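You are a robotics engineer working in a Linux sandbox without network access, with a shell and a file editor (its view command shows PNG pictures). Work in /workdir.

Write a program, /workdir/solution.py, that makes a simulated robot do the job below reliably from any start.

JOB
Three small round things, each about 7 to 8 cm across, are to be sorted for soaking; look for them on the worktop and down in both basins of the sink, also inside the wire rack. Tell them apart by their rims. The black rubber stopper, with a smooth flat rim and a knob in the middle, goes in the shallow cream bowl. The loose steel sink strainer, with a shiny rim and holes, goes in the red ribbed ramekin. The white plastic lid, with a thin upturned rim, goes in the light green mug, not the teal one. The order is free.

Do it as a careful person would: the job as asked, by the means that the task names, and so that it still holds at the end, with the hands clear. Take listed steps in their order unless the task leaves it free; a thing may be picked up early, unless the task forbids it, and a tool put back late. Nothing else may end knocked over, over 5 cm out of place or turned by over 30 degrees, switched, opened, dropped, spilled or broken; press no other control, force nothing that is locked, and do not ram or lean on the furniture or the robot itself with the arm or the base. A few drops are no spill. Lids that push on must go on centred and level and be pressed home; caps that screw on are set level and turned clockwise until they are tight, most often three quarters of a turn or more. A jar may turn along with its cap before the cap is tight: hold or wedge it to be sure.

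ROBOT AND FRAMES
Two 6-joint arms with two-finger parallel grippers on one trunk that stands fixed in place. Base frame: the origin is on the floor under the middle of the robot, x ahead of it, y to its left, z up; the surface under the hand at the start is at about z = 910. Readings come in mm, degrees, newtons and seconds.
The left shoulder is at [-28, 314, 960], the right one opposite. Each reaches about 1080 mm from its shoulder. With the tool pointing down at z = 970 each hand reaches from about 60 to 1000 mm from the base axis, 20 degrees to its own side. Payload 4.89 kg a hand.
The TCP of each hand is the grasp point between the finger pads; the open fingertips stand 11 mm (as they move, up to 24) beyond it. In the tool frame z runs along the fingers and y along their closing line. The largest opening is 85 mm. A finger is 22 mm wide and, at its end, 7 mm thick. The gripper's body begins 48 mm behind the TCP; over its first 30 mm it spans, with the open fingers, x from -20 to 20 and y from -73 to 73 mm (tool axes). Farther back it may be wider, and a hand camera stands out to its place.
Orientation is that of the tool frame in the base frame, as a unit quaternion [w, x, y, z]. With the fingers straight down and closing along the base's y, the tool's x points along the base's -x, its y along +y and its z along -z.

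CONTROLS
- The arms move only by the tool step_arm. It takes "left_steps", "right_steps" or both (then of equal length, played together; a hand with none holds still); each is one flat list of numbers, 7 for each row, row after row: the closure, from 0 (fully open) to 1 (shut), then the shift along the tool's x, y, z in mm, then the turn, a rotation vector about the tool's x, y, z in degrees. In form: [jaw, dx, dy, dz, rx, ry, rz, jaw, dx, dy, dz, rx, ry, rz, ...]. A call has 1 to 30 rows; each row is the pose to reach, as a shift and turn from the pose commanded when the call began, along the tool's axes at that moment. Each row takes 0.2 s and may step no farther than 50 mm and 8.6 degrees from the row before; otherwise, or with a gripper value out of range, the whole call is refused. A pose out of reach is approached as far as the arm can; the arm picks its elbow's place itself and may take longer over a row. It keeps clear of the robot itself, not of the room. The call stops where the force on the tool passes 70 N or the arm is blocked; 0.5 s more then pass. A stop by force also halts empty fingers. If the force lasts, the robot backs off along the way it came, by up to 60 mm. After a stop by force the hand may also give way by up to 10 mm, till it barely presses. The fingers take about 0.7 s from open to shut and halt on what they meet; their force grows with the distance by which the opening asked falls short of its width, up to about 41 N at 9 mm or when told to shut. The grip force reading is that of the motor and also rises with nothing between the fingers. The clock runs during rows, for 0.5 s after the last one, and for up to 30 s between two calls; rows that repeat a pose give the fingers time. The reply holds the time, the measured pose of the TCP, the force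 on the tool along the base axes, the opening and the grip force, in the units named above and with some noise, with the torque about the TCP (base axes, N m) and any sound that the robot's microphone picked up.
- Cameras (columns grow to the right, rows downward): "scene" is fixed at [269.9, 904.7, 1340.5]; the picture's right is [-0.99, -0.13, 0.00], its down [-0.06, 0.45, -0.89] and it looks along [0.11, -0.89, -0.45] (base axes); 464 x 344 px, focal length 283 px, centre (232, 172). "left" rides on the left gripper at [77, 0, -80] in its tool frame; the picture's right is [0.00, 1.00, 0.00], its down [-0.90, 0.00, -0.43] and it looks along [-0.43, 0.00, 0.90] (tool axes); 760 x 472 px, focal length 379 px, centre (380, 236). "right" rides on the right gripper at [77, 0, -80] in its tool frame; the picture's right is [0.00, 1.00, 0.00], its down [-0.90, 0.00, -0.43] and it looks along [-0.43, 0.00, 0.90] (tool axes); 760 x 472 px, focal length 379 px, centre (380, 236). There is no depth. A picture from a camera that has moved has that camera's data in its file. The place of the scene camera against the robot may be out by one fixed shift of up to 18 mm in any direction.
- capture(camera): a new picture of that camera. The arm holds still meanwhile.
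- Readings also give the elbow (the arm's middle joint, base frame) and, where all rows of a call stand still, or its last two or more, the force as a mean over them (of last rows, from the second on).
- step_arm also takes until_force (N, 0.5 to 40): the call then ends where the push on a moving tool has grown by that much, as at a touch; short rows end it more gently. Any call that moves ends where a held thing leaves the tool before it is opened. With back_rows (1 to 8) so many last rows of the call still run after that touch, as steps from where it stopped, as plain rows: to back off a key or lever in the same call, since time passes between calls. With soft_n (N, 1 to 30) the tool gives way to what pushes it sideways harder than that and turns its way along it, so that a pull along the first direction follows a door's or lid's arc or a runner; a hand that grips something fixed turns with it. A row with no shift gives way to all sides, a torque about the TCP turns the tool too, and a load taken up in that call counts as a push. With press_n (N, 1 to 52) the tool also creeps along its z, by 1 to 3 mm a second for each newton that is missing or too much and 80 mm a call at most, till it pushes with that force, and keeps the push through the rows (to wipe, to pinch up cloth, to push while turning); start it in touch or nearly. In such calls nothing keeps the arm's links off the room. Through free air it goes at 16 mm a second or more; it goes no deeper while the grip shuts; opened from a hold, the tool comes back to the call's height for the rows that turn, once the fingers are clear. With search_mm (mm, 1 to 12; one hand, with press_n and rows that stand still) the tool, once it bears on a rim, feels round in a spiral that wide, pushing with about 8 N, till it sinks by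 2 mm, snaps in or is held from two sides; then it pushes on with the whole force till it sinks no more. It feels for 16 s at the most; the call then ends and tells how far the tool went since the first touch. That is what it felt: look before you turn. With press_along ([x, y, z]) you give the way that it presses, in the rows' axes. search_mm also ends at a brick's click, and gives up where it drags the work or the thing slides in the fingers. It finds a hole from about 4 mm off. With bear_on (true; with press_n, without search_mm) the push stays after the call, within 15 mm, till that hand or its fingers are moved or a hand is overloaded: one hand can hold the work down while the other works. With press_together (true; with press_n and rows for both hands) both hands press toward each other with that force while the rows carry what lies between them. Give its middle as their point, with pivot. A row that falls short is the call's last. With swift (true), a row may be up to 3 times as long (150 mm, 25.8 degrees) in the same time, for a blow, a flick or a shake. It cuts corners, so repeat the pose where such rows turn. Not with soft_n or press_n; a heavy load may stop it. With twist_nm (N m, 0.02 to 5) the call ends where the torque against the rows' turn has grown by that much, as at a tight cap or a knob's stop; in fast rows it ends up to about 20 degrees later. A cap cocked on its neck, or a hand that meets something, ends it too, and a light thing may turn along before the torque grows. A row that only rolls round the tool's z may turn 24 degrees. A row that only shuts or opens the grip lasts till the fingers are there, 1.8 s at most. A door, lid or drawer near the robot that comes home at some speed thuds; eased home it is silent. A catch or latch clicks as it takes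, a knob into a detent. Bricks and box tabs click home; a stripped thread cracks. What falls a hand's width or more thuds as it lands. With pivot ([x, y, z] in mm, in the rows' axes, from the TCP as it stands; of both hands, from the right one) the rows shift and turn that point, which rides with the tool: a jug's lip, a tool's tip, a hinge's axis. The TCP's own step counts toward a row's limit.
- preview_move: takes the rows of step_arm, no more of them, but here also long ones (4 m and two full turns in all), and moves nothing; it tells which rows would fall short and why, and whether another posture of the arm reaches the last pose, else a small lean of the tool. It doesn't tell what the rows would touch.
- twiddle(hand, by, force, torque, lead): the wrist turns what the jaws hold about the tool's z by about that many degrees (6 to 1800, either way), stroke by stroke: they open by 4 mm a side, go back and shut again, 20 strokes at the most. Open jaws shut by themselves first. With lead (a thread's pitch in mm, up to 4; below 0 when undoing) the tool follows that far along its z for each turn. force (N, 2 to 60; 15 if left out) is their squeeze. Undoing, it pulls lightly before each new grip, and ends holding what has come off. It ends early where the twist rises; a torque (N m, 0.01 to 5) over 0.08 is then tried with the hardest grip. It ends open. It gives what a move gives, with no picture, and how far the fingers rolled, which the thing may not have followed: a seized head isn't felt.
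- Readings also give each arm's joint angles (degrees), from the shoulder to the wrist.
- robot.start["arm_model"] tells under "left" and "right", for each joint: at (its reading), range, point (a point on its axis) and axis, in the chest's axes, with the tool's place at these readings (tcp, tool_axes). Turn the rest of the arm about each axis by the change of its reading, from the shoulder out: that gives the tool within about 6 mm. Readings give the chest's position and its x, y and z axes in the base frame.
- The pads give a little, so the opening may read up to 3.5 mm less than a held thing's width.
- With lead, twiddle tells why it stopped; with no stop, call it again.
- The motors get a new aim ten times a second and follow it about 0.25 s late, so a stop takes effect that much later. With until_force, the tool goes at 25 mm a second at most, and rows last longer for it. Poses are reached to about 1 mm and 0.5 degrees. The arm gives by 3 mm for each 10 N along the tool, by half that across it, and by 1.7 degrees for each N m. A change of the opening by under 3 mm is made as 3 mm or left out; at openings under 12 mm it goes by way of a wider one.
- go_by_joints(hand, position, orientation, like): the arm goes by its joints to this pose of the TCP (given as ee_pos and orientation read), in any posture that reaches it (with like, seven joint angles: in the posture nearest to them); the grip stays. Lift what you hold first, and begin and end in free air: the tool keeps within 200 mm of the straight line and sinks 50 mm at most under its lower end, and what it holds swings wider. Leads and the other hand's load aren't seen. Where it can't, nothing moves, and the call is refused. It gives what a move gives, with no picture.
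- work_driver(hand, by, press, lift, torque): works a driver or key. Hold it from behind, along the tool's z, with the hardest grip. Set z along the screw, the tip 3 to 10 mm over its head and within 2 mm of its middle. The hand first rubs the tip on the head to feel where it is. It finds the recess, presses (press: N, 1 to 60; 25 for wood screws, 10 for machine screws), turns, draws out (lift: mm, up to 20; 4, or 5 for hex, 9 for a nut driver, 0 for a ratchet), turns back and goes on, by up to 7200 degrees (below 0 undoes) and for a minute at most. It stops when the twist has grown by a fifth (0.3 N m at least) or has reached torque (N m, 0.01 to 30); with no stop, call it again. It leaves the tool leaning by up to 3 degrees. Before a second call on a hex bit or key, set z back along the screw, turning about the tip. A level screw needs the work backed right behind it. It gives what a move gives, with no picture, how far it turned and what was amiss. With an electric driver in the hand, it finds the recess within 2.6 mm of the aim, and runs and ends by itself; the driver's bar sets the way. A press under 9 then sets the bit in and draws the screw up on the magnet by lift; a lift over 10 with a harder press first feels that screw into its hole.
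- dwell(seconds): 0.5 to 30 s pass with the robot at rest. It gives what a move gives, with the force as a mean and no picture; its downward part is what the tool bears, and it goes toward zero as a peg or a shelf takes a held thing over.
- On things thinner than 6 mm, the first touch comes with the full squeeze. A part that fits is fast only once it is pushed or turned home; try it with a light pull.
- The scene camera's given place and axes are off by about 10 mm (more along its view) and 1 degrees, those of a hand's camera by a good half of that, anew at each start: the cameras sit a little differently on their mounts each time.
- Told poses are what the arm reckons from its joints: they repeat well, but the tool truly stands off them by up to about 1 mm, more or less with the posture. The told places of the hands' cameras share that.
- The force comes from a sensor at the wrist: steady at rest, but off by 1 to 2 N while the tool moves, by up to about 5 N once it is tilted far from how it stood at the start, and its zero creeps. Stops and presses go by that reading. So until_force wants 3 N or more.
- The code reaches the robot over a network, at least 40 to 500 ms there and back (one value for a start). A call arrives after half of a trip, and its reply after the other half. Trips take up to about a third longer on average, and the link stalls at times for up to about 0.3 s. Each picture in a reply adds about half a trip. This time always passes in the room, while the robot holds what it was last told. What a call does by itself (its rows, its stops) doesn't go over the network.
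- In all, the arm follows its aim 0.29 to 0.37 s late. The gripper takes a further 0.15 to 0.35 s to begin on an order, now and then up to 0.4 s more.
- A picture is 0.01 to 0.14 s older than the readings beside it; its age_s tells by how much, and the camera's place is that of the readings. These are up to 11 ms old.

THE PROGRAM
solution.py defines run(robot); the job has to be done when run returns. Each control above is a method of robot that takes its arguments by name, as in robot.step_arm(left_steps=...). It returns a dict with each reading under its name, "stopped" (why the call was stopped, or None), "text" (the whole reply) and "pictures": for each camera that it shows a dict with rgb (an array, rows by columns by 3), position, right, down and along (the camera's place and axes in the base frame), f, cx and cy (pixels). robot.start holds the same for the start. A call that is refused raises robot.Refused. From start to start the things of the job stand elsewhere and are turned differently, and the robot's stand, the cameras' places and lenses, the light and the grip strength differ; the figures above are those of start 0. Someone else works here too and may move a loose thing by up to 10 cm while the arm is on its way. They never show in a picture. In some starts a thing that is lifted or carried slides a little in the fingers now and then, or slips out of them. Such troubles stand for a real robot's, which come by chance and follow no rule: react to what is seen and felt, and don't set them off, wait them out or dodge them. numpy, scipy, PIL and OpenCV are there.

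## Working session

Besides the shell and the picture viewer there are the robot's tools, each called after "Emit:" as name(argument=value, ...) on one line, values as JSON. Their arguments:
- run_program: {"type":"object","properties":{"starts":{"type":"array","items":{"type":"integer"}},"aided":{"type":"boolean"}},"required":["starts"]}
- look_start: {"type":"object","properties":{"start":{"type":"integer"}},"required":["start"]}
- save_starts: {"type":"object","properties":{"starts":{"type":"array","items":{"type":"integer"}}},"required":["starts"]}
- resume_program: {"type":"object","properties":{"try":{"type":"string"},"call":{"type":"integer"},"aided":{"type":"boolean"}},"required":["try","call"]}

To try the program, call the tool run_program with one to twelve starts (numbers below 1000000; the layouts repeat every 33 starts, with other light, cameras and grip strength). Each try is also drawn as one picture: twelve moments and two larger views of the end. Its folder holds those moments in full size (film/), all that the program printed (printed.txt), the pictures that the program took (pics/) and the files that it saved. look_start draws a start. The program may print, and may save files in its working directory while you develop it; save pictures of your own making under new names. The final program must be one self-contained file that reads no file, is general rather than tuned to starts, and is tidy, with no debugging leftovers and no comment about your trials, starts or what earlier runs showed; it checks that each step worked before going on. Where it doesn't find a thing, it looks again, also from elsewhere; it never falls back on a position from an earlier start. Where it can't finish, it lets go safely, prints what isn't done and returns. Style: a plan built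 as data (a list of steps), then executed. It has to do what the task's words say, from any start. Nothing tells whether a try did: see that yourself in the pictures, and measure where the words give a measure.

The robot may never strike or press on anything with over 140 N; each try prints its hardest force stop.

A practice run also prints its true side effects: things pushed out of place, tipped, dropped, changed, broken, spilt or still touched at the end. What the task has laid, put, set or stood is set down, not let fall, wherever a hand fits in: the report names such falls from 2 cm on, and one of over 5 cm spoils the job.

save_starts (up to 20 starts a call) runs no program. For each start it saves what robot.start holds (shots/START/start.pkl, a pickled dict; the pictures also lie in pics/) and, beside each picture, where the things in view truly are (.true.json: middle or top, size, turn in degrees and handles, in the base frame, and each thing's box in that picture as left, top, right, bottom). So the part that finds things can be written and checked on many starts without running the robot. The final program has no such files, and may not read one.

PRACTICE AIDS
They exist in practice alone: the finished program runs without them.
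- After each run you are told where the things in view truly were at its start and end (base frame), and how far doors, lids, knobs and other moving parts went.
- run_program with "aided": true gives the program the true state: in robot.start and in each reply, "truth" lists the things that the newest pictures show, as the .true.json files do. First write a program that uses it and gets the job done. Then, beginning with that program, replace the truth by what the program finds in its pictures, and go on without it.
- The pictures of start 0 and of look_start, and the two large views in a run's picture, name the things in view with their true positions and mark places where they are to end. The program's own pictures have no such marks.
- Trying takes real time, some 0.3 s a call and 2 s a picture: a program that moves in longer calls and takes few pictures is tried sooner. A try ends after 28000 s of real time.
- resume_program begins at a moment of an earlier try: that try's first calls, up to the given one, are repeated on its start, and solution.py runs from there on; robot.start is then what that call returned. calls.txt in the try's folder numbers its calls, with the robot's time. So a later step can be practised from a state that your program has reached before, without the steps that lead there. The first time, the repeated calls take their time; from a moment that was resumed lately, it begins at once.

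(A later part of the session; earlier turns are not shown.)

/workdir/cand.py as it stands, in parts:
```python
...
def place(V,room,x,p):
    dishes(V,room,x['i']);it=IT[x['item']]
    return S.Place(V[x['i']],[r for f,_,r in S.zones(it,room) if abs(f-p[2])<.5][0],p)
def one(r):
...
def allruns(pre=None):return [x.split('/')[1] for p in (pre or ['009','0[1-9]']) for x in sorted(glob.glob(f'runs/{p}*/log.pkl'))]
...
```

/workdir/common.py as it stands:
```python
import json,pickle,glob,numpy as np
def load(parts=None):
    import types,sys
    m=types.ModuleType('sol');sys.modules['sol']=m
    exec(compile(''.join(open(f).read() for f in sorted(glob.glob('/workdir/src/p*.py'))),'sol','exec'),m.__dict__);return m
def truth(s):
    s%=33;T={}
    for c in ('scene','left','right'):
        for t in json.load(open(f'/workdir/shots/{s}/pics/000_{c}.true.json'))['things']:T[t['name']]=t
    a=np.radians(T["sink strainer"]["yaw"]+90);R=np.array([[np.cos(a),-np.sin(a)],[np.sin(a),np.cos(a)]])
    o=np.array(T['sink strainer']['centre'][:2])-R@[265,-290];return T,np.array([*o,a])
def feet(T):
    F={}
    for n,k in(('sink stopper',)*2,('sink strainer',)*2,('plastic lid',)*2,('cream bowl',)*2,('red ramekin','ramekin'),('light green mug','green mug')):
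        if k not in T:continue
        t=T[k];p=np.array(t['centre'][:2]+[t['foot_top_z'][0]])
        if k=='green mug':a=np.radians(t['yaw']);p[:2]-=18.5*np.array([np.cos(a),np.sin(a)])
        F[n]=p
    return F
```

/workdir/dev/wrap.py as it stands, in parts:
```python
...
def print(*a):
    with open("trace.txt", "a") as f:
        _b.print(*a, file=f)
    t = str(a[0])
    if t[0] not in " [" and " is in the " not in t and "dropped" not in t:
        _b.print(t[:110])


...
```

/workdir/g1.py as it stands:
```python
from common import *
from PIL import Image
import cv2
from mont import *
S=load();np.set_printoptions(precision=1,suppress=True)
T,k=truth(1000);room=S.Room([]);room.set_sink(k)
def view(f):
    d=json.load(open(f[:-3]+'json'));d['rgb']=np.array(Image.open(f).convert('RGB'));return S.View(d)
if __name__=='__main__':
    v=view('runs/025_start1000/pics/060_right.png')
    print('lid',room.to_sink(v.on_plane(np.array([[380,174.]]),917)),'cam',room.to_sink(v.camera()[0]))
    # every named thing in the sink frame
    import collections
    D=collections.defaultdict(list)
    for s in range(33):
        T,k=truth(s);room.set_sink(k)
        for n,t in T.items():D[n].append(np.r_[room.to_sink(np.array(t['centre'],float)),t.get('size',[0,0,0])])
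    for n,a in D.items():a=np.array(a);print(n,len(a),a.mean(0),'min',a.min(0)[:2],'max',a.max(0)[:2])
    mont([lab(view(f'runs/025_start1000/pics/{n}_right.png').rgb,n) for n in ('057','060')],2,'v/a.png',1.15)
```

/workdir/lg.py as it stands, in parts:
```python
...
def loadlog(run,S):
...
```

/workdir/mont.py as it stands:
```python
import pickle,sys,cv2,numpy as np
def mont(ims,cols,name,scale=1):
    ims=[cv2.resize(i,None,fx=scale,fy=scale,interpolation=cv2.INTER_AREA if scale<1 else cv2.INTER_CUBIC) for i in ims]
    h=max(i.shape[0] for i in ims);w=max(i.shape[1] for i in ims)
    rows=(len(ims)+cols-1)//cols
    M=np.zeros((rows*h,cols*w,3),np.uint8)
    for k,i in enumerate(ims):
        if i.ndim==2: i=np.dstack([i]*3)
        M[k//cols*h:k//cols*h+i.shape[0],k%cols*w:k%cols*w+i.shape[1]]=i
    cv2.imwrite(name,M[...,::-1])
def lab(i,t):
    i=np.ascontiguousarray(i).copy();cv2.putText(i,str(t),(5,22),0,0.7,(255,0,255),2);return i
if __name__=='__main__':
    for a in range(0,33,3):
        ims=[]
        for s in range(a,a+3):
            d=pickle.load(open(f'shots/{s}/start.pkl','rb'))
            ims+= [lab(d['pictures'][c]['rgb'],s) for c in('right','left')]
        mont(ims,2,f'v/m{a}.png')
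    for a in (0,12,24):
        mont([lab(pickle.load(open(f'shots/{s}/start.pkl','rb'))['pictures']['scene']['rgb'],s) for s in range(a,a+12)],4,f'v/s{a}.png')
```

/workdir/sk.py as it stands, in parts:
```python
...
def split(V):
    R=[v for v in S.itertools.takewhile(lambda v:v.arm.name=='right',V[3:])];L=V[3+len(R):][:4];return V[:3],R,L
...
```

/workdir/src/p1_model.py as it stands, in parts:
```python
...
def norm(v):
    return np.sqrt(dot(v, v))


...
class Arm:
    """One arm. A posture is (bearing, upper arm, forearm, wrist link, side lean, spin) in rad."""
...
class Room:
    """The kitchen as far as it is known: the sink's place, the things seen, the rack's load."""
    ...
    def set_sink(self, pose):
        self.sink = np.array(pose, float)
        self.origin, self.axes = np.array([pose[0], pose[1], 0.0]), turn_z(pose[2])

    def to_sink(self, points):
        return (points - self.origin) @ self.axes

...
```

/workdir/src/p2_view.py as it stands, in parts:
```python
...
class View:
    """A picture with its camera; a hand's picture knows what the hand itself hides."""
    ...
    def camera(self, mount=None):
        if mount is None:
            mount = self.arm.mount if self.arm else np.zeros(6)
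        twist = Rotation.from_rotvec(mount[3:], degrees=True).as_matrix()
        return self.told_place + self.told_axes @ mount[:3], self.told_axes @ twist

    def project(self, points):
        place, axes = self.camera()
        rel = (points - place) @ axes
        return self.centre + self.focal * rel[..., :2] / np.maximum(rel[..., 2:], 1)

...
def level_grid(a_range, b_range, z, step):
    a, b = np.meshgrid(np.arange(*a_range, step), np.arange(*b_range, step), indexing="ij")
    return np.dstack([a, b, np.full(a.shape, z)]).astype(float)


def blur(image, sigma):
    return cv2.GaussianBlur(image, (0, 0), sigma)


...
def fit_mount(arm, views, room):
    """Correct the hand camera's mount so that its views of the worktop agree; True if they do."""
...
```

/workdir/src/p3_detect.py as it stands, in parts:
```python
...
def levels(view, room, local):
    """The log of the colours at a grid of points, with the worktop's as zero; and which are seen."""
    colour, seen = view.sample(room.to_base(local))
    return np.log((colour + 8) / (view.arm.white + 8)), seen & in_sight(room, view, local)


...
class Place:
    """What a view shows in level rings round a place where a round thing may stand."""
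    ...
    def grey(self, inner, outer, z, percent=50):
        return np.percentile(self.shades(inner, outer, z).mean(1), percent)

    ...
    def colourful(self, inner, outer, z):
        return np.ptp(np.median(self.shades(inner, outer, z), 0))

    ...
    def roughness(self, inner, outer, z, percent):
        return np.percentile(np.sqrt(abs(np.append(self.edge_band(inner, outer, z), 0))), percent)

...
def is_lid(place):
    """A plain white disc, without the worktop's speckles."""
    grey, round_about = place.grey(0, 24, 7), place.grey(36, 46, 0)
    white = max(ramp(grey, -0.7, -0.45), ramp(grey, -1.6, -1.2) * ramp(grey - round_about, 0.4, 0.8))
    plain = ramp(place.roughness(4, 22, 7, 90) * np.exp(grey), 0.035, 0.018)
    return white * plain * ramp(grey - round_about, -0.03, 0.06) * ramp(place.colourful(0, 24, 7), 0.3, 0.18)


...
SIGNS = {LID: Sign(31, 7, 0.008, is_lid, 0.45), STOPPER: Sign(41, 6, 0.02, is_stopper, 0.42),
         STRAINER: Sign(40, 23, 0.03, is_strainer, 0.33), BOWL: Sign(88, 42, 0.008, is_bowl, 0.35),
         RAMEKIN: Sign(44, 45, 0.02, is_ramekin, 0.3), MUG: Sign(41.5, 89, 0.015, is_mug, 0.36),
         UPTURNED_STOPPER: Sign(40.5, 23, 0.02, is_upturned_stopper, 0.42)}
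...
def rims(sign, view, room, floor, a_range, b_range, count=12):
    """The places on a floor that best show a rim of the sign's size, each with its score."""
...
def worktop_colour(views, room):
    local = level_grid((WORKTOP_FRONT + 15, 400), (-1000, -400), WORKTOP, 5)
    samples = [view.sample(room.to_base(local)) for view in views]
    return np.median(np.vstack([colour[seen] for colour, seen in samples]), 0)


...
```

Emit:
run_program(starts=[3003,3006,3009,3012,3013,3015,3018,3021,3024,3027,3030,3033])

```text
start 3003: the program ran to its end; ended at 761 s after 229 calls; force stops 0; side effects: none; picture: runs/026_start3003/film.png
truly, at the start (base frame, mm): sink stopper middle [512.0, 368.0, 650.0], turned -121.0 degrees; cream bowl middle [662.0, -295.0, 932.0], turned -148.0 degrees; sink strainer middle [637.0, -27.0, 671.0], turned -90.0 degrees; ramekin middle [352.0, -557.0, 933.0], turned -38.0 degrees; plastic lid middle [383.0, -438.0, 915.0], turned -111.0 degrees; green mug middle [623.0, -609.0, 955.0], turned 180.0 degrees
truly, at the end (base frame, mm): sink stopper middle [663.0, -296.0, 929.0], turned -172.0 degrees; cream bowl middle [662.0, -295.0, 932.0], turned -148.0 degrees; sink strainer middle [349.0, -557.0, 951.0], turned -145.0 degrees; ramekin middle [352.0, -557.0, 933.0], turned -37.0 degrees; plastic lid middle [327.0, -481.0, 915.0], turned 41.0 degrees; green mug middle [552.0, -612.0, 955.0], turned 180.0 degrees
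truly, parts that move: tap lever turns from 0 (shut) to 30 (open) degrees: -0 at the start, -0 to -0 on the way, -0 at the end; temperature collar turns from 0 (shut) to 90 (open) degrees: -0 at the start, -0 to -0 on the way, -0 at the end; tap spout turns from 0 (shut) to 60 (open) degrees: 0 at the start, 0 to 0 on the way, 0 at the end; soap pump slides from 0 (shut) to 13 (open) mm: -0 at the start, -0 to -0 on the way, -0 at the end; disposer button slides from 0 (shut) to 5 (open) mm: -0 at the start, -0 to -0 on the way, -0 at the end; grinding plate turns from 0 (shut) to 360 (open) degrees: 0 at the start, 0 to 0 on the way, 0 at the end
the plastic lid slipped out of the fingers
sort: the plastic lid is nowhere to be seen
the plastic lid is NOT in the light green mug
the sink stopper is in the cream bowl
the sink strainer is in the red ramekin

start 3006: the program ran to its end; ended at 342 s after 89 calls; force stops 0; side effects: none; picture: runs/026_start3006/film.png
truly, at the start (base frame, mm): sink stopper middle [517.0, 312.0, 650.0], turned -132.0 degrees; cream bowl middle [593.0, -470.0, 932.0], turned -90.0 degrees; sink strainer middle [637.0, -227.0, 671.0], turned -90.0 degrees; ramekin middle [316.0, -551.0, 933.0], turned -28.0 degrees; plastic lid middle [296.0, -363.0, 915.0], turned 120.0 degrees; green mug middle [856.0, -529.0, 955.0], turned 142.0 degrees; tap spout middle [780.0, 88.0, 1233.0], turned to 0.0 degrees (shut 0.0, open 60.0)
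truly, at the end (base frame, mm): sink stopper middle [593.0, -470.0, 929.0], turned 168.0 degrees; cream bowl middle [593.0, -470.0, 932.0], turned -90.0 degrees; sink strainer middle [314.0, -551.0, 951.0], turned -152.0 degrees; ramekin middle [316.0, -551.0, 933.0], turned -28.0 degrees; green mug middle [858.0, -529.0, 955.0], turned 142.0 degrees
truly, parts that move: tap spout turns from 0 (shut) to 60 (open) degrees: 0 at the start, 0 to 0 on the way, 0 at the end; tap lever turns from 0 (shut) to 30 (open) degrees: -0 at the start, -0 to -0 on the way, -0 at the end; soap pump slides from 0 (shut) to 13 (open) mm: -0 at the start, -0 to -0 on the way, -0 at the end; disposer button slides from 0 (shut) to 5 (open) mm: -0 at the start, -0 to -0 on the way, -0 at the end; grinding plate turns from 0 (shut) to 360 (open) degrees: 0 at the start, 0 to 0 on the way, 0 at the end
the plastic lid is in the light green mug
the sink stopper is in the cream bowl
the sink strainer is in the red ramekin

start 3009: the program ran to its end; ended at 471 s after 137 calls; force stops 0; side effects: none; picture: runs/026_start3009/film.png
truly, at the start (base frame, mm): sink stopper middle [958.0, 345.0, 650.0], turned 155.0 degrees; cream bowl middle [795.0, -487.0, 932.0], turned -10.0 degrees; sink strainer middle [837.0, -27.0, 671.0], turned -90.0 degrees; ramekin middle [568.0, -461.0, 933.0], turned -22.0 degrees; plastic lid middle [718.0, -174.0, 915.0], turned -170.0 degrees; green mug middle [880.0, -651.0, 955.0], turned -4.0 degrees
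truly, at the end (base frame, mm): sink stopper middle [719.0, -512.0, 929.0], turned 106.0 degrees; cream bowl middle [718.0, -512.0, 932.0], turned -10.0 degrees; sink strainer middle [568.0, -463.0, 951.0], turned -96.0 degrees; ramekin middle [568.0, -461.0, 933.0], turned -22.0 degrees; green mug middle [880.0, -651.0, 955.0], turned -4.0 degrees
truly, parts that move: dishwasher program dial turns from 0 (shut) to 240 (open) degrees: 0 at the start, 0 to 0 on the way, 0 at the end; tap lever turns from 0 (shut) to 30 (open) degrees: -0 at the start, -0 to -0 on the way, -0 at the end; temperature collar turns from 0 (shut) to 90 (open) degrees: -0 at the start, -0 to -0 on the way, -0 at the end; tap spout turns from 0 (shut) to 60 (open) degrees: 0 at the start, 0 to 0 on the way, 0 at the end; soap pump slides from 0 (shut) to 13 (open) mm: -0 at the start, -0 to -0 on the way, -0 at the end; grinding plate turns from 0 (shut) to 360 (open) degrees: 0 at the start, 0 to 0 on the way, 0 at the end
the plastic lid slipped out of the fingers
the plastic lid is in the light green mug
the sink stopper is in the cream bowl
the sink strainer is in the red ramekin

start 3012: the program ran to its end; ended at 372 s after 109 calls; force stops 0; side effects: none; picture: runs/026_start3012/film.png
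truly, at the start (base frame, mm): sink stopper middle [755.0, 848.0, 650.0], turned 104.0 degrees; cream bowl middle [819.0, -64.0, 932.0], turned -87.0 degrees; sink strainer middle [738.0, 273.0, 671.0], turned -90.0 degrees; ramekin middle [442.0, -199.0, 933.0], turned -162.0 degrees; plastic lid middle [382.0, 322.0, 915.0], turned 127.0 degrees; green mug middle [606.0, -64.0, 955.0], turned 171.0 degrees; tap spout middle [880.0, 588.0, 1233.0], turned to 0.0 degrees (shut 0.0, open 60.0)
truly, at the end (base frame, mm): sink stopper middle [819.0, -66.0, 929.0], turned 30.0 degrees; cream bowl middle [819.0, -64.0, 932.0], turned -87.0 degrees; sink strainer middle [444.0, -202.0, 951.0], turned -150.0 degrees; ramekin middle [442.0, -199.0, 933.0], turned -162.0 degrees; green mug middle [606.0, -64.0, 955.0], turned 171.0 degrees
truly, parts that move: tap spout turns from 0 (shut) to 60 (open) degrees: 0 at the start, 0 to 0 on the way, 0 at the end; disposer button slides from 0 (shut) to 5 (open) mm: -0 at the start, -0 to -0 on the way, -0 at the end; tap lever turns from 0 (shut) to 30 (open) degrees: -0 at the start, -0 to -0 on the way, -0 at the end; grinding plate turns from 0 (shut) to 360 (open) degrees: 0 at the start, 0 to 0 on the way, 0 at the end
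the plastic lid is in the light green mug
the sink stopper is in the cream bowl
the sink strainer is in the red ramekin

start 3013: the program ran to its end; ended at 427 s after 111 calls; force stops 0; side effects: none; picture: runs/026_start3013/film.png
truly, at the start (base frame, mm): sink stopper middle [703.0, 441.0, 650.0], turned 128.0 degrees; cream bowl middle [653.0, -298.0, 932.0], turned 45.0 degrees; sink strainer middle [787.0, -27.0, 671.0], turned -90.0 degrees; ramekin middle [559.0, -499.0, 933.0], turned 120.0 degrees; plastic lid middle [444.0, -96.0, 915.0], turned 57.0 degrees; green mug middle [865.0, -297.0, 955.0], turned -8.0 degrees
truly, at the end (base frame, mm): sink stopper middle [653.0, -295.0, 929.0], turned -33.0 degrees; cream bowl middle [653.0, -298.0, 932.0], turned 45.0 degrees; sink strainer middle [559.0, -500.0, 951.0], turned -135.0 degrees; ramekin middle [559.0, -500.0, 933.0], turned 120.0 degrees; green mug middle [865.0, -297.0, 955.0], turned -8.0 degrees
truly, parts that move: dishwasher program dial turns from 0 (shut) to 240 (open) degrees: 0 at the start, 0 to 0 on the way, 0 at the end; tap lever turns from 0 (shut) to 30 (open) degrees: -0 at the start, -0 to -0 on the way, -0 at the end; temperature collar turns from 0 (shut) to 90 (open) degrees: -0 at the start, -0 to -0 on the way, -0 at the end; tap spout turns from 0 (shut) to 60 (open) degrees: 0 at the start, 0 to 0 on the way, 0 at the end; soap pump slides from 0 (shut) to 13 (open) mm: -0 at the start, -0 to -0 on the way, -0 at the end; disposer button slides from 0 (shut) to 5 (open) mm: -0 at the start, -0 to -0 on the way, -0 at the end; grinding plate turns from 0 (shut) to 360 (open) degrees: 0 at the start, 0 to 0 on the way, 0 at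 the end
the fingers missed the plastic lid
the plastic lid is in the light green mug
the sink stopper is in the cream bowl
the sink strainer is in the red ramekin

start 3015: the program ran to its end; ended at 344 s after 98 calls; force stops 0; side effects: none; picture: runs/026_start3015/film.png
truly, at the start (base frame, mm): sink stopper middle [578.0, 435.0, 650.0], turned 67.0 degrees; cream bowl middle [486.0, -170.0, 932.0], turned -90.0 degrees; sink strainer middle [638.0, 73.0, 671.0], turned -90.0 degrees; ramekin middle [331.0, -394.0, 933.0], turned 28.0 degrees; plastic lid middle [307.0, -171.0, 915.0], turned 44.0 degrees; green mug middle [606.0, -396.0, 955.0], turned -146.0 degrees
truly, at the end (base frame, mm): sink stopper middle [485.0, -169.0, 929.0], turned 0.0 degrees; cream bowl middle [486.0, -170.0, 932.0], turned -90.0 degrees; sink strainer middle [332.0, -391.0, 951.0], turned -170.0 degrees; ramekin middle [332.0, -391.0, 933.0], turned 28.0 degrees; plastic lid middle [622.0, -386.0, 922.0], turned 10.0 degrees; green mug middle [606.0, -396.0, 955.0], turned -146.0 degrees
truly, parts that move: disposer button slides from 0 (shut) to 5 (open) mm: -0 at the start, -0 to -0 on the way, -0 at the end; tap lever turns from 0 (shut) to 30 (open) degrees: -0 at the start, -0 to -0 on the way, -0 at the end; temperature collar turns from 0 (shut) to 90 (open) degrees: -0 at the start, -0 to -0 on the way, -0 at the end; tap spout turns from 0 (shut) to 60 (open) degrees: 0 at the start, 0 to 0 on the way, 0 at the end; soap pump slides from 0 (shut) to 13 (open) mm: -0 at the start, -0 to -0 on the way, -0 at the end; grinding plate turns from 0 (shut) to 360 (open) degrees: 0 at the start, 0 to 0 on the way, 0 at the end
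the plastic lid is in the light green mug
the sink stopper is in the cream bowl
the sink strainer is in the red ramekin

start 3018: the program ran to its end; ended at 451 s after 115 calls; force stops 0; side effects: none; picture: runs/026_start3018/film.png
truly, at the start (base frame, mm): sink stopper middle [776.0, 430.0, 650.0], turned 92.0 degrees; cream bowl middle [825.0, -358.0, 932.0], turned 147.0 degrees; sink strainer middle [837.0, -27.0, 671.0], turned -90.0 degrees; ramekin middle [631.0, -560.0, 933.0], turned 77.0 degrees; plastic lid middle [573.0, -228.0, 915.0], turned -128.0 degrees; green mug middle [855.0, -609.0, 955.0], turned -131.0 degrees
truly, at the end (base frame, mm): sink stopper middle [825.0, -359.0, 929.0], turned -43.0 degrees; cream bowl middle [825.0, -358.0, 932.0], turned 147.0 degrees; sink strainer middle [632.0, -561.0, 951.0], turned -60.0 degrees; ramekin middle [631.0, -560.0, 933.0], turned 77.0 degrees; green mug middle [855.0, -609.0, 955.0], turned -131.0 degrees
truly, parts that move: dishwasher program dial turns from 0 (shut) to 240 (open) degrees: 0 at the start, 0 to 0 on the way, 0 at the end; tap lever turns from 0 (shut) to 30 (open) degrees: -0 at the start, -0 to -0 on the way, -0 at the end; temperature collar turns from 0 (shut) to 90 (open) degrees: -0 at the start, -0 to -0 on the way, -0 at the end; tap spout turns from 0 (shut) to 60 (open) degrees: 0 at the start, 0 to 0 on the way, 0 at the end; soap pump slides from 0 (shut) to 13 (open) mm: -0 at the start, -0 to -0 on the way, -0 at the end; grinding plate turns from 0 (shut) to 360 (open) degrees: 0 at the start, 0 to 0 on the way, 0 at the end; disposer button slides from 0 (shut) to 5 (open) mm: -0 at the start, -0 to -0 on the way,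 -0 at the end
the plastic lid is in the light green mug
the sink stopper is in the cream bowl
the sink strainer is in the red ramekin

start 3021: the program ran to its end; ended at 340 s after 108 calls; force stops 0; side effects: none; picture: runs/026_start3021/film.png
truly, at the start (base frame, mm): sink stopper middle [759.0, 399.0, 650.0], turned 0.0 degrees; cream bowl middle [600.0, -138.0, 932.0], turned -90.0 degrees; sink strainer middle [687.0, 23.0, 671.0], turned -90.0 degrees; ramekin middle [445.0, -338.0, 933.0], turned -103.0 degrees; plastic lid middle [463.0, -117.0, 915.0], turned -80.0 degrees; green mug middle [588.0, -325.0, 955.0], turned 116.0 degrees
truly, at the end (base frame, mm): sink stopper middle [599.0, -139.0, 929.0], turned -45.0 degrees; cream bowl middle [600.0, -138.0, 932.0], turned -90.0 degrees; sink strainer middle [443.0, -338.0, 951.0], turned -45.0 degrees; ramekin middle [445.0, -338.0, 933.0], turned -103.0 degrees; plastic lid middle [596.0, -343.0, 922.0], turned -115.0 degrees; green mug middle [588.0, -325.0, 955.0], turned 116.0 degrees
truly, parts that move: dishwasher program dial turns from 0 (shut) to 240 (open) degrees: 0 at the start, 0 to 0 on the way, 0 at the end; tap lever turns from 0 (shut) to 30 (open) degrees: -0 at the start, -0 to -0 on the way, -0 at the end; temperature collar turns from 0 (shut) to 90 (open) degrees: -0 at the start, -0 to -0 on the way, -0 at the end; tap spout turns from 0 (shut) to 60 (open) degrees: 0 at the start, 0 to 0 on the way, 0 at the end; disposer button slides from 0 (shut) to 5 (open) mm: -0 at the start, -0 to -0 on the way, -0 at the end; grinding plate turns from 0 (shut) to 360 (open) degrees: 0 at the start, 0 to 0 on the way, 0 at the end; right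 sink cupboard door turns from 0 (shut) to 108 (open) degrees: 0 at the start, 0 to 0 on the way, 0 at the end
the plastic lid is in the light green mug
the sink stopper is in the cream bowl
the sink strainer is in the red ramekin

start 3024: the program ran to its end; ended at 389 s after 104 calls; force stops 0; side effects: none; picture: runs/026_start3024/film.png
truly, at the start (base frame, mm): sink stopper middle [900.0, 483.0, 650.0], turned 173.0 degrees; cream bowl middle [669.0, -273.0, 932.0], turned -86.0 degrees; sink strainer middle [787.0, -27.0, 671.0], turned -90.0 degrees; ramekin middle [604.0, -716.0, 933.0], turned -134.0 degrees; plastic lid middle [510.0, -347.0, 915.0], turned 122.0 degrees; green mug middle [699.0, -519.0, 955.0], turned -15.0 degrees
truly, at the end (base frame, mm): sink stopper middle [667.0, -272.0, 929.0], turned 105.0 degrees; cream bowl middle [669.0, -273.0, 932.0], turned -86.0 degrees; sink strainer middle [605.0, -716.0, 951.0], turned -121.0 degrees; ramekin middle [604.0, -716.0, 933.0], turned -134.0 degrees; green mug middle [699.0, -519.0, 955.0], turned -15.0 degrees
truly, parts that move: dishwasher program dial turns from 0 (shut) to 240 (open) degrees: 0 at the start, 0 to 0 on the way, 0 at the end; tap lever turns from 0 (shut) to 30 (open) degrees: -0 at the start, -0 to -0 on the way, -0 at the end; temperature collar turns from 0 (shut) to 90 (open) degrees: -0 at the start, -0 to -0 on the way, -0 at the end; tap spout turns from 0 (shut) to 60 (open) degrees: 0 at the start, 0 to 0 on the way, 0 at the end; grinding plate turns from 0 (shut) to 360 (open) degrees: 0 at the start, 0 to 0 on the way, 0 at the end; disposer button slides from 0 (shut) to 5 (open) mm: -0 at the start, -0 to -0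 on the way, -0 at the end; right sink cupboard door turns from 0 (shut) to 108 (open) degrees: 0 at the start, 0 to 0 on the way, 0 at the end; right cupboard drawer slides from 0 (shut) to 555 (open) mm: 0 at the start, 0 to 0 on the way, 0 at the end
the plastic lid is in the light green mug
the sink stopper is in the cream bowl
the sink strainer is in the red ramekin

start 3027: the program ran to its end; ended at 380 s after 104 calls; force stops 0; side effects: none; picture: runs/026_start3027/film.png
truly, at the start (base frame, mm): sink stopper middle [716.0, 624.0, 650.0], turned -163.0 degrees; cream bowl middle [748.0, -165.0, 932.0], turned -107.0 degrees; sink strainer middle [737.0, 73.0, 671.0], turned -90.0 degrees; ramekin middle [465.0, -616.0, 933.0], turned 142.0 degrees; plastic lid middle [418.0, -79.0, 915.0], turned 174.0 degrees; green mug middle [609.0, -413.0, 955.0], turned 128.0 degrees
truly, at the end (base frame, mm): cream bowl middle [748.0, -165.0, 932.0], turned -108.0 degrees; sink strainer middle [466.0, -616.0, 951.0], turned 179.0 degrees; ramekin middle [465.0, -616.0, 933.0], turned 142.0 degrees; plastic lid middle [620.0, -428.0, 922.0], turned 129.0 degrees; green mug middle [609.0, -413.0, 955.0], turned 128.0 degrees
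truly, parts that move: tap lever turns from 0 (shut) to 30 (open) degrees: -0 at the start, -0 to -0 on the way, -0 at the end; temperature collar turns from 0 (shut) to 90 (open) degrees: -0 at the start, -0 to -0 on the way, -0 at the end; tap spout turns from 0 (shut) to 60 (open) degrees: 0 at the start, 0 to 0 on the way, 0 at the end; grinding plate turns from 0 (shut) to 360 (open) degrees: 0 at the start, 0 to 0 on the way, 0 at the end; disposer button slides from 0 (shut) to 5 (open) mm: -0 at the start, -0 to -0 on the way, -0 at the end
the plastic lid is in the light green mug
the sink stopper is in the cream bowl
the sink strainer is in the red ramekin

start 3030: the program ran to its end; ended at 394 s after 100 calls; force stops 0; side effects: none; picture: runs/026_start3030/film.png
truly, at the start (base frame, mm): sink stopper middle [584.0, 269.0, 650.0], turned -114.0 degrees; cream bowl middle [393.0, -586.0, 932.0], turned 99.0 degrees; sink strainer middle [687.0, -177.0, 671.0], turned -90.0 degrees; ramekin middle [428.0, -858.0, 933.0], turned -150.0 degrees; plastic lid middle [437.0, -386.0, 915.0], turned 55.0 degrees; green mug middle [672.0, -759.0, 955.0], turned 10.0 degrees
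truly, at the end (base frame, mm): sink stopper middle [392.0, -585.0, 929.0], turned 151.0 degrees; cream bowl middle [393.0, -586.0, 932.0], turned 99.0 degrees; sink strainer middle [428.0, -859.0, 951.0], turned -105.0 degrees; ramekin middle [428.0, -858.0, 933.0], turned -150.0 degrees; green mug middle [672.0, -759.0, 955.0], turned 9.0 degrees
truly, parts that move: tap lever turns from 0 (shut) to 30 (open) degrees: -0 at the start, -0 to -0 on the way, -0 at the end; temperature collar turns from 0 (shut) to 90 (open) degrees: -0 at the start, -0 to -0 on the way, -0 at the end; soap pump slides from 0 (shut) to 13 (open) mm: -0 at the start, -0 to -0 on the way, -0 at the end; tap spout turns from 0 (shut) to 60 (open) degrees: 0 at the start, 0 to 0 on the way, 0 at the end; grinding plate turns from 0 (shut) to 360 (open) degrees: 0 at the start, 0 to 0 on the way, 0 at the end
the plastic lid is in the light green mug
the sink stopper is in the cream bowl
the sink strainer is in the red ramekin

start 3033: the program ran to its end; ended at 397 s after 113 calls; force stops 0; side effects: none; picture: runs/026_start3033/film.png
truly, at the start (base frame, mm): sink stopper middle [655.0, 800.0, 650.0], turned 119.0 degrees; cream bowl middle [676.0, -85.0, 932.0], turned -109.0 degrees; sink strainer middle [688.0, 223.0, 671.0], turned -90.0 degrees; ramekin middle [470.0, -491.0, 933.0], turned 177.0 degrees; plastic lid middle [456.0, -162.0, 915.0], turned -104.0 degrees; green mug middle [628.0, -329.0, 955.0], turned -170.0 degrees; juice glass middle [850.0, -260.0, 956.0], turned -90.0 degrees
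truly, at the end (base frame, mm): sink stopper middle [677.0, -85.0, 929.0], turned 45.0 degrees; cream bowl middle [676.0, -85.0, 932.0], turned -109.0 degrees; sink strainer middle [470.0, -494.0, 951.0], turned 177.0 degrees; ramekin middle [470.0, -491.0, 933.0], turned 177.0 degrees; plastic lid middle [647.0, -326.0, 922.0], turned -125.0 degrees; green mug middle [628.0, -329.0, 955.0], turned -170.0 degrees
truly, parts that move: disposer button slides from 0 (shut) to 5 (open) mm: -0 at the start, -0 to -0 on the way, -0 at the end; tap lever turns from 0 (shut) to 30 (open) degrees: -0 at the start, -0 to -0 on the way, -0 at the end; temperature collar turns from 0 (shut) to 90 (open) degrees: -0 at the start, -0 to -0 on the way, -0 at the end; tap spout turns from 0 (shut) to 60 (open) degrees: 0 at the start, 0 to 0 on the way, 0 at the end; grinding plate turns from 0 (shut) to 360 (open) degrees: 0 at the start, 0 to 0 on the way, 0 at the end
the fingers missed the plastic lid
the plastic lid is in the light green mug
the sink stopper is in the cream bowl
the sink strainer is in the red ramekin
```

```bash
cd /workdir && cat > g5.py <<'E'
from g1 import *
import sys
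run=sys.argv[1];foot=np.array(eval(sys.argv[2]),float)
T,k=truth(int(run.split('start')[1]));room.set_sink(k);print(room.to_sink(foot));ims=[]
for f in sorted(glob.glob(f'runs/{run}/pics/*.png'))[3:][int(sys.argv[3]):]:
    v=view(f);p=v.project(foot+[0,0,7]);d=S.norm(foot-v.camera()[0])
    if 0<p[0]<760 and 0<p[1]<472 and d<750:
        im=np.pad(v.rgb,((100,100),(100,100),(0,0)))[int(p[1]):int(p[1])+200,int(p[0]):int(p[0])+200]
        ims.append(lab(im,f"{f.split('/')[-1][:5]} {d:.0f}"))
print(len(ims));mont(ims[:24],6,'v/a.png',1.45)
E
python3 g5.py 026_start3003 327,-481,910 14
```

```text
[ -45. -744.  910.]
14
```

View /workdir/v/a.png

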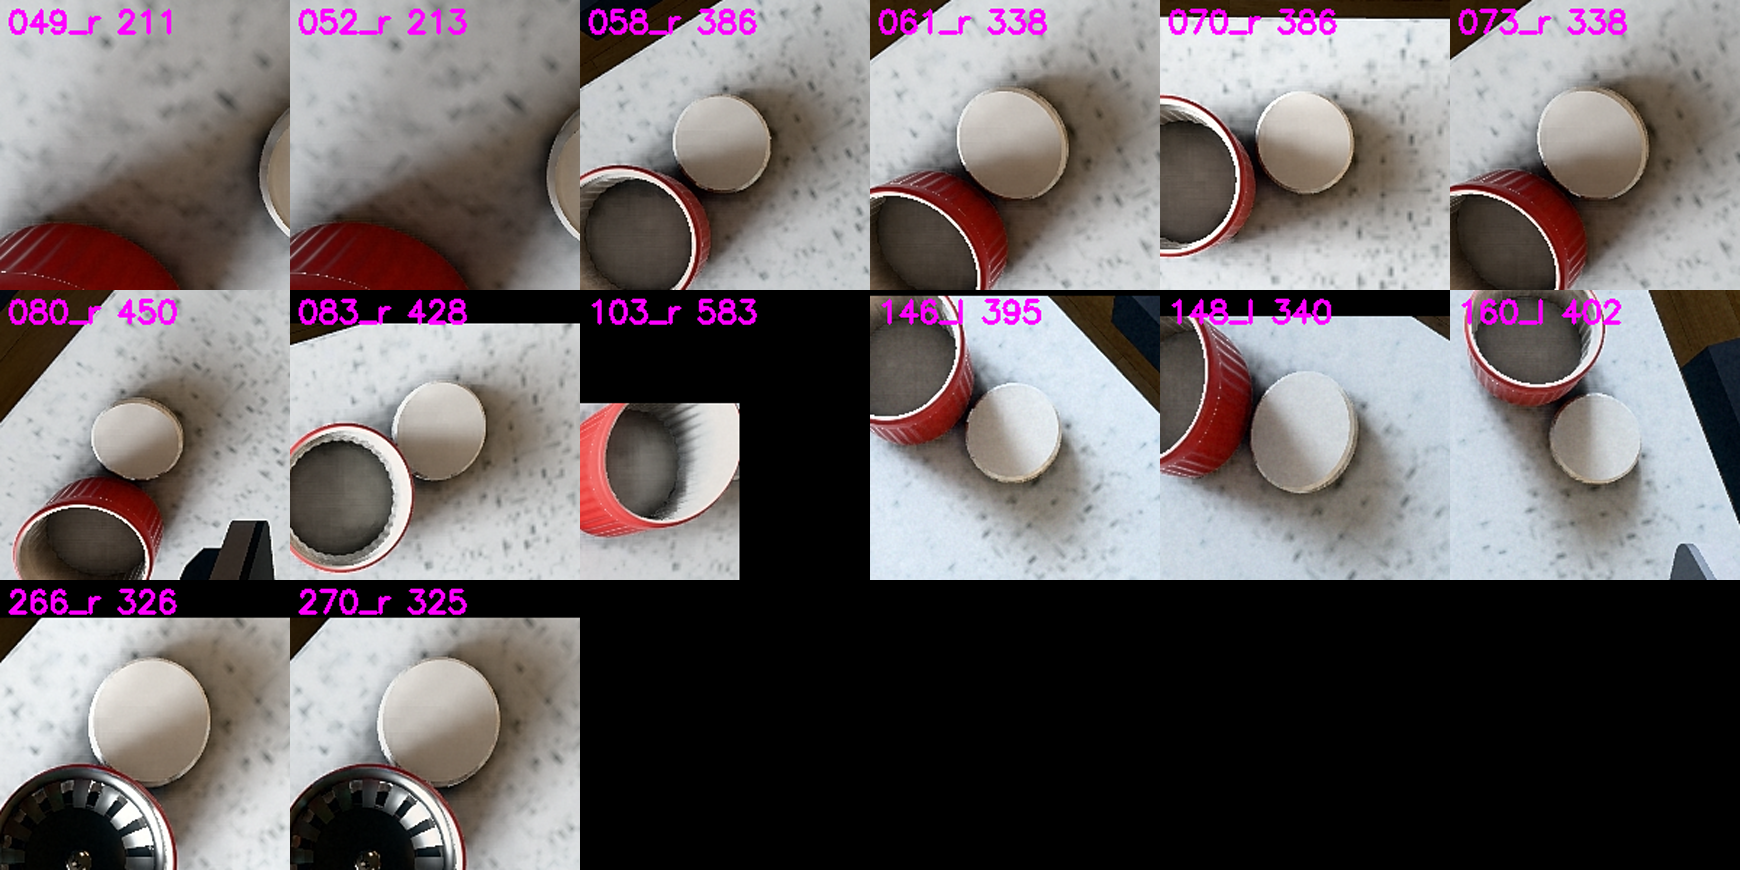

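```bash
cd /workdir && cat > ur.py <<'E'
# rebuild the views of an unaided try
from common import *
import cv2,os
from PIL import Image
from mont import *
def loadrun(run,S):
    st=int(run.split('start')[1]);start=pickle.load(open(f'shots/{st%33}/start.pkl','rb'));T,k=truth(st)
    A={h:S.Arm(h,start) for h in('left','right')};room=S.Room(list(A.values()));room.set_sink(k);room.margin=30;V=[]
    C=np.array([[0,1,0],[-.9,0,-.43],[-.43,0,.9]]).T;C=S.Rotation.from_matrix(C).as_matrix()
    for f in sorted(glob.glob(f'runs/{run}/pics/*.png'))[3:]:
        d=json.load(open(f[:-3]+'json'));d['rgb']=np.array(Image.open(f).convert('RGB'));a=A['left' if 'left' in f else 'right']
        a.axes=S.View(d).told_axes@C.T;a.tcp=np.array(d['position'])-a.axes@[77,0,-80];a.gap=85. if len(V)<14 else 70.
        v=S.View(d,a);v.name=f.split('/')[-1][:5];V.append(v)
    c=f'cache/{run}_mount.pkl';M=pickle.load(open(c,'rb')) if os.path.exists(c) else {}
    for h,a in A.items():
        vs=[v for v in V if v.arm is a][:4]
        if h not in M:S.fit_mount(a,vs,room);M[h]=a.mount
        a.mount=M[h];a.white=S.worktop_colour(vs,room)
    pickle.dump(M,open(c,'wb'));F=feet(T);room.places={d:F[d.name] for d in(S.BOWL,S.MUG,S.RAMEKIN)}
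    return V,room,A
E
cat > g6.py <<'E'
from ur import *
S=load();V,room,A=loadrun('026_start3003',S);foot=np.array([327,-481,910.]);a,b,_=room.to_sink(foot)
for v in V[16:]:
    p=v.project(foot)
    if not(0<p[0]<760 and 0<p[1]<472):continue
    for s,f in list(S.rims(S.SIGNS[S.LID],v,room,910.,(a-15,a+15),(b-15,b+15)))[:1]:
        P=S.Place(v,room,f);g=P.grey(0,24,7)
        print(v.name,'rim %.2f err %.1f grey %.2f round %.2f rough %.3f col %.2f test %.2f'%(s,S.norm(f-foot),g,P.grey(36,46,0),P.roughness(4,22,7,90)*np.exp(g),P.colourful(0,24,7),S.is_lid(P)))
E
python3 g6.py
```

```text
058_r rim 0.72 err 1.2 grey -0.23 round -0.79 rough 0.032 col 0.11 test 0.18
061_r rim 0.72 err 1.5 grey -0.17 round -0.73 rough 0.037 col 0.12 test 0.00
070_r rim 0.75 err 1.2 grey -0.10 round -0.65 rough 0.037 col 0.12 test 0.00
073_r rim 0.70 err 1.1 grey -0.22 round -0.78 rough 0.037 col 0.13 test 0.00
080_r rim 0.67 err 1.6 grey -0.18 round -0.75 rough 0.034 col 0.12 test 0.07
083_r rim 0.71 err 1.5 grey -0.16 round -0.58 rough 0.034 col 0.12 test 0.05
146_l rim 0.69 err 1.0 grey -0.10 round -0.54 rough 0.033 col 0.11 test 0.10
148_l rim 0.69 err 2.0 grey -0.12 round -0.59 rough 0.037 col 0.09 test 0.00
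160_l rim 0.67 err 1.2 grey -0.16 round -0.57 rough 0.032 col 0.11 test 0.18
266_r rim 0.71 err 1.0 grey -0.09 round -0.49 rough 0.037 col 0.12 test 0.00
270_r rim 0.71 err 1.2 grey -0.15 round -0.56 rough 0.035 col 0.12 test 0.03
```

```bash
cd /workdir && cat > g7.py <<'E'
from cand import *
from ur import loadrun
def speck(P,s0,s1,pc):
    grid=S.level_grid((-24,25),(-24,25),7,1);level,seen=S.levels(P.view,P.room,P.room.to_sink(P.foot)+grid)
    g=np.exp(level.mean(-1)).astype(np.float32);d=abs(S.blur(g,s0)-S.blur(g,s1));m=seen&(S.norm(grid[...,:2])<21)
    return np.percentile(d[m],pc) if m.any() else np.nan
def feats(P):
    g=P.grey(0,24,7)
    return [g,g-P.grey(36,46,0),P.colourful(0,24,7),P.roughness(4,22,7,90)*np.exp(g),P.roughness(4,22,7,50)*np.exp(g),speck(P,.8,2,90),speck(P,1,2.5,95),speck(P,1,2,80),np.nan_to_num(S.is_lid(P))]
def f(r):
    V,room,A,D=loadlog(r,S);out=[]
    for x in one(r):
        if x['item']!='plastic lid':continue
        for (s,p),l in zip(x['C'],x['lab']):
            if s>.3:out.append((r,x['i'],l,room.to_sink(p),S.norm(p-V[x['i']].camera()[0]),x['vis'],s,*feats(place(V,room,x,p))))
    return out
if __name__=='__main__':
    R=sum(Pool(2).map(f,allruns(['009','01']),1),[])
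    V,room,A=loadrun('026_start3003',S);foot=np.array([327,-481,910.]);a,b,_=room.to_sink(foot)
    for i,v in enumerate(V[16:]):
        p=v.project(foot)
        if 0<p[0]<760 and 0<p[1]<472:
            for s,p in list(S.rims(S.SIGNS[S.LID],v,room,910.,(a-15,a+15),(b-15,b+15)))[:1]:R.append(('hard',i,3,room.to_sink(p),S.norm(p-v.camera()[0]),1,s,*feats(S.Place(v,room,p))))
    pickle.dump(R,open('lidf.pkl','wb'))
E
time python3 g7.py; cat > g8.py <<'E'
import pickle,numpy as np
np.set_printoptions(precision=3,suppress=True,linewidth=200)
R=pickle.load(open('lidf.pkl','rb'));L=np.array([r[2] for r in R]);X=np.array([r[4:] for r in R],float)
N='dist vis rim grey diff col r90 r50 sA sB sC old'.split();c={n:X[:,i] for i,n in enumerate(N)}
def ramp(v,a,b):return np.clip((v-a)/(b-a),0,1)
rest=np.maximum(ramp(c['grey'],-.7,-.45),ramp(c['grey'],-1.6,-1.2)*ramp(c['diff'],.4,.8))*ramp(c['diff'],-.03,.06)*ramp(c['col'],.3,.18)*c['rim']
if __name__=='__main__':
  for name,m in(('true',(L==1)&(c['vis']>.9)),('hard',L==3),('false that pass the rest',(L==0)&(rest>.25))):
    print(name,m.sum())
    for n in N[2:]:print('  ',n,np.nanpercentile(c[n][m],[0,2,10,50,90,98,100]))
E
python3 g8.py
```

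```text
Still running in the background as job /tmp/bash_jobs.1000/39ced2f885c7 (pid 9440).
```

```bash
cd /workdir; cat /tmp/bash_jobs.1000/39ced2f885c7/stdout /tmp/bash_jobs.1000/39ced2f885c7/stderr; ls -lt --time-style=full-iso cache | head -8; ls cache | wc -l; ps aux | grep g7 | head
```

```text
total 8956
-rw-r--r-- 1 agent agent 212748 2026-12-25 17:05:38.437648322 +0000 018_start32.pkl
-rw-r--r-- 1 agent agent 205960 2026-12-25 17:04:48.373648322 +0000 018_start24.pkl
-rw-r--r-- 1 agent agent 209092 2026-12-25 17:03:32.905648322 +0000 018_start19.pkl
-rw-r--r-- 1 agent agent 196745 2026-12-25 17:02:46.409648322 +0000 018_start11.pkl
-rw-r--r-- 1 agent agent 252447 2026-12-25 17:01:07.453648322 +0000 018_start10.pkl
-rw-r--r-- 1 agent agent 211311 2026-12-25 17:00:39.969648322 +0000 015_start7.pkl
-rw-r--r-- 1 agent agent 198037 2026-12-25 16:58:50.937648322 +0000 015_start4.pkl
130
agent     9672  0.0  0.0   4320  2668 ?        S    17:05   0:00 grep g7
```

```bash
cat /tmp/bash_jobs.1000/39ced2f885c7/stdout; tail -5 /tmp/bash_jobs.1000/39ced2f885c7/stderr
```

```text
true 351
   rim [0.317 0.418 0.563 0.762 0.869 0.902 0.923]
   grey [-0.393 -0.229 -0.019  0.085  0.238  0.329  0.399]
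   diff [0.001 0.012 0.051 0.146 0.255 0.371 0.453]
   col [0.001 0.004 0.013 0.036 0.084 0.203 0.231]
   r90 [0.001 0.002 0.004 0.009 0.015 0.017 0.053]
   r50 [0.001 0.001 0.001 0.004 0.006 0.008 0.009]
   sA [0.001 0.001 0.002 0.004 0.007 0.008 0.023]
   sB [0.001 0.002 0.003 0.005 0.008 0.01  0.034]
   sC [0.001 0.001 0.001 0.002 0.004 0.005 0.01 ]
   old [0.    0.362 0.812 1.    1.    1.    1.   ]
hard 11
   rim [0.671 0.671 0.672 0.707 0.723 0.743 0.748]
   grey [-0.228 -0.225 -0.215 -0.157 -0.096 -0.091 -0.089]
   diff [0.402 0.404 0.408 0.47  0.565 0.566 0.567]
   col [0.09  0.093 0.105 0.119 0.122 0.125 0.125]
   r90 [0.032 0.032 0.032 0.035 0.037 0.037 0.037]
   r50 [0.012 0.012 0.012 0.013 0.013 0.014 0.014]
   sA [0.007 0.007 0.007 0.008 0.01  0.011 0.011]
   sB [0.01  0.01  0.01  0.012 0.015 0.015 0.016]
   sC [0.004 0.004 0.004 0.005 0.006 0.007 0.007]
   old [0.    0.    0.    0.027 0.181 0.182 0.182]
false that pass the rest 349
   rim [0.3   0.301 0.303 0.318 0.355 0.402 0.542]
   grey [-1.011 -0.576 -0.429 -0.097  0.133  0.327  0.377]
   diff [0.034 0.053 0.102 0.378 1.072 1.524 2.106]
   col [0.002 0.005 0.012 0.053 0.162 0.192 0.215]
   r90 [0.    0.008 0.016 0.083 0.242 0.334 0.652]
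   r50 [0.    0.001 0.003 0.01  0.041 0.063 0.076]
   sA [0.003 0.007 0.011 0.048 0.098 0.14  0.182]
   sB [0.004 0.009 0.016 0.071 0.15  0.217 0.257]
   sC [0.002 0.004 0.006 0.026 0.057 0.072 0.09 ]
   old [0.    0.    0.    0.    0.957 1.    1.   ]

real	20m29.808s
user	37m52.786s
sys	1m14.728s
```

```bash
cd /workdir && cat > g9.py <<'E'
from g8 import *
rules={'old':ramp(c['r90'],.035,.018),'r90 .06':ramp(c['r90'],.06,.04),'r90 by diff':ramp(c['r90']-.05*np.clip(c['diff']-.1,0,.6),.035,.018),
'sA':ramp(c['sA'],.022,.012),'sC':ramp(c['sC'],.014,.008),'max':np.maximum(ramp(c['r90'],.035,.018),ramp(c['sA'],.022,.012)*ramp(c['diff'],.1,.25))}
for n,p in rules.items():
    s=np.nan_to_num(rest*p);F=np.flatnonzero(L==0);F=F[np.argsort(-s[F])]
    print(n,'true>=.45',(s[(L==1)&(c['vis']>.9)]>=.45).sum(),'part',(s[(L==1)&(c['vis']<=.9)]>=.45).sum(),'odd',(s[L==2]>=.45).sum(),'hard',s[L==3].round(2),'false>=.45/.35/.26/.225',[(s[F]>=t).sum().item() for t in(.45,.35,.265,.225)])
    if n in('old','max','sA'):
        for i in F[:7]:print('     ',R[i][:2],R[i][3].round(),round(s[i],2),X[i][[0,2,3,4,5,6,8]])
E
python3 g9.py
```

```text
old true>=.45 326 part 61 odd 0 hard [0.13 0.   0.   0.   0.04 0.03 0.07 0.   0.12 0.   0.02] false>=.45/.35/.26/.225 [0, 4, 55, 68]
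      ('014_start10', 20) [  81. -241.  655.] 0.37 [748.489   0.369  -0.205   0.457   0.161   0.013   0.012]
      ('013_start30', 26) [ 105. -182.  655.] 0.36 [601.924   0.361   0.058   1.147   0.029   0.004   0.004]
      ('013_start30', 2) [ 104. -180.  655.] 0.35 [727.876   0.353   0.082   1.082   0.015   0.004   0.004]
      ('013_start22', 8) [  29. -278.  655.] 0.35 [488.037   0.353  -0.028   0.284   0.142   0.017   0.009]
      ('013_start13', 7) [   8. -692.  918.] 0.34 [419.476   0.342  -0.183   0.068   0.161   0.017   0.011]
      ('014_start23', 8) [  95. -355.  655.] 0.34 [474.862   0.338  -0.227   0.182   0.105   0.018   0.014]
      ('010_start13', 7) [   9. -693.  918.] 0.34 [419.79    0.354  -0.19    0.065   0.167   0.019   0.011]
r90 .06 true>=.45 326 part 63 odd 0 hard [0.72 0.72 0.75 0.7  0.67 0.71 0.69 0.69 0.67 0.71 0.71] false>=.45/.35/.26/.225 [2, 10, 108, 125]
r90 by diff true>=.45 326 part 61 odd 0 hard [0.72 0.72 0.75 0.7  0.67 0.71 0.69 0.67 0.67 0.56 0.66] false>=.45/.35/.26/.225 [0, 7, 97, 112]
sA true>=.45 326 part 63 odd 0 hard [0.72 0.72 0.75 0.7  0.67 0.71 0.69 0.69 0.67 0.71 0.71] false>=.45/.35/.26/.225 [0, 7, 58, 75]
      ('012_start11', 2) [ 231. -640.  918.] 0.41 [406.673   0.468   0.182   0.247   0.063   0.028   0.013]
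      ('014_start10', 20) [  81. -241.  655.] 0.37 [748.489   0.369  -0.205   0.457   0.161   0.013   0.012]
      ('018_start11', 2) [ 230. -640.  918.] 0.36 [406.638   0.454   0.182   0.254   0.063   0.028   0.014]
      ('013_start30', 26) [ 105. -182.  655.] 0.36 [601.924   0.361   0.058   1.147   0.029   0.004   0.004]
      ('010_start13', 7) [   9. -693.  918.] 0.35 [419.79    0.354  -0.19    0.065   0.167   0.019   0.011]
      ('013_start30', 2) [ 104. -180.  655.] 0.35 [727.876   0.353   0.082   1.082   0.015   0.004   0.004]
      ('013_start22', 8) [  29. -278.  655.] 0.35 [488.037   0.353  -0.028   0.284   0.142   0.017   0.009]
sC true>=.45 326 part 63 odd 0 hard [0.72 0.72 0.75 0.7  0.67 0.71 0.69 0.69 0.67 0.71 0.71] false>=.45/.35/.26/.225 [0, 8, 74, 93]
max true>=.45 326 part 61 odd 0 hard [0.72 0.72 0.75 0.7  0.67 0.71 0.69 0.69 0.67 0.71 0.71] false>=.45/.35/.26/.225 [0, 6, 66, 84]
      ('012_start11', 2) [ 231. -640.  918.] 0.4 [406.673   0.468   0.182   0.247   0.063   0.028   0.013]
      ('014_start10', 20) [  81. -241.  655.] 0.37 [748.489   0.369  -0.205   0.457   0.161   0.013   0.012]
      ('018_start11', 2) [ 230. -640.  918.] 0.36 [406.638   0.454   0.182   0.254   0.063   0.028   0.014]
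      ('013_start30', 26) [ 105. -182.  655.] 0.36 [601.924   0.361   0.058   1.147   0.029   0.004   0.004]
      ('013_start30', 2) [ 104. -180.  655.] 0.35 [727.876   0.353   0.082   1.082   0.015   0.004   0.004]
      ('013_start22', 8) [  29. -278.  655.] 0.35 [488.037   0.353  -0.028   0.284   0.142   0.017   0.009]
      ('013_start13', 7) [   8. -692.  918.] 0.34 [419.476   0.342  -0.183   0.068   0.161   0.017   0.011]
```

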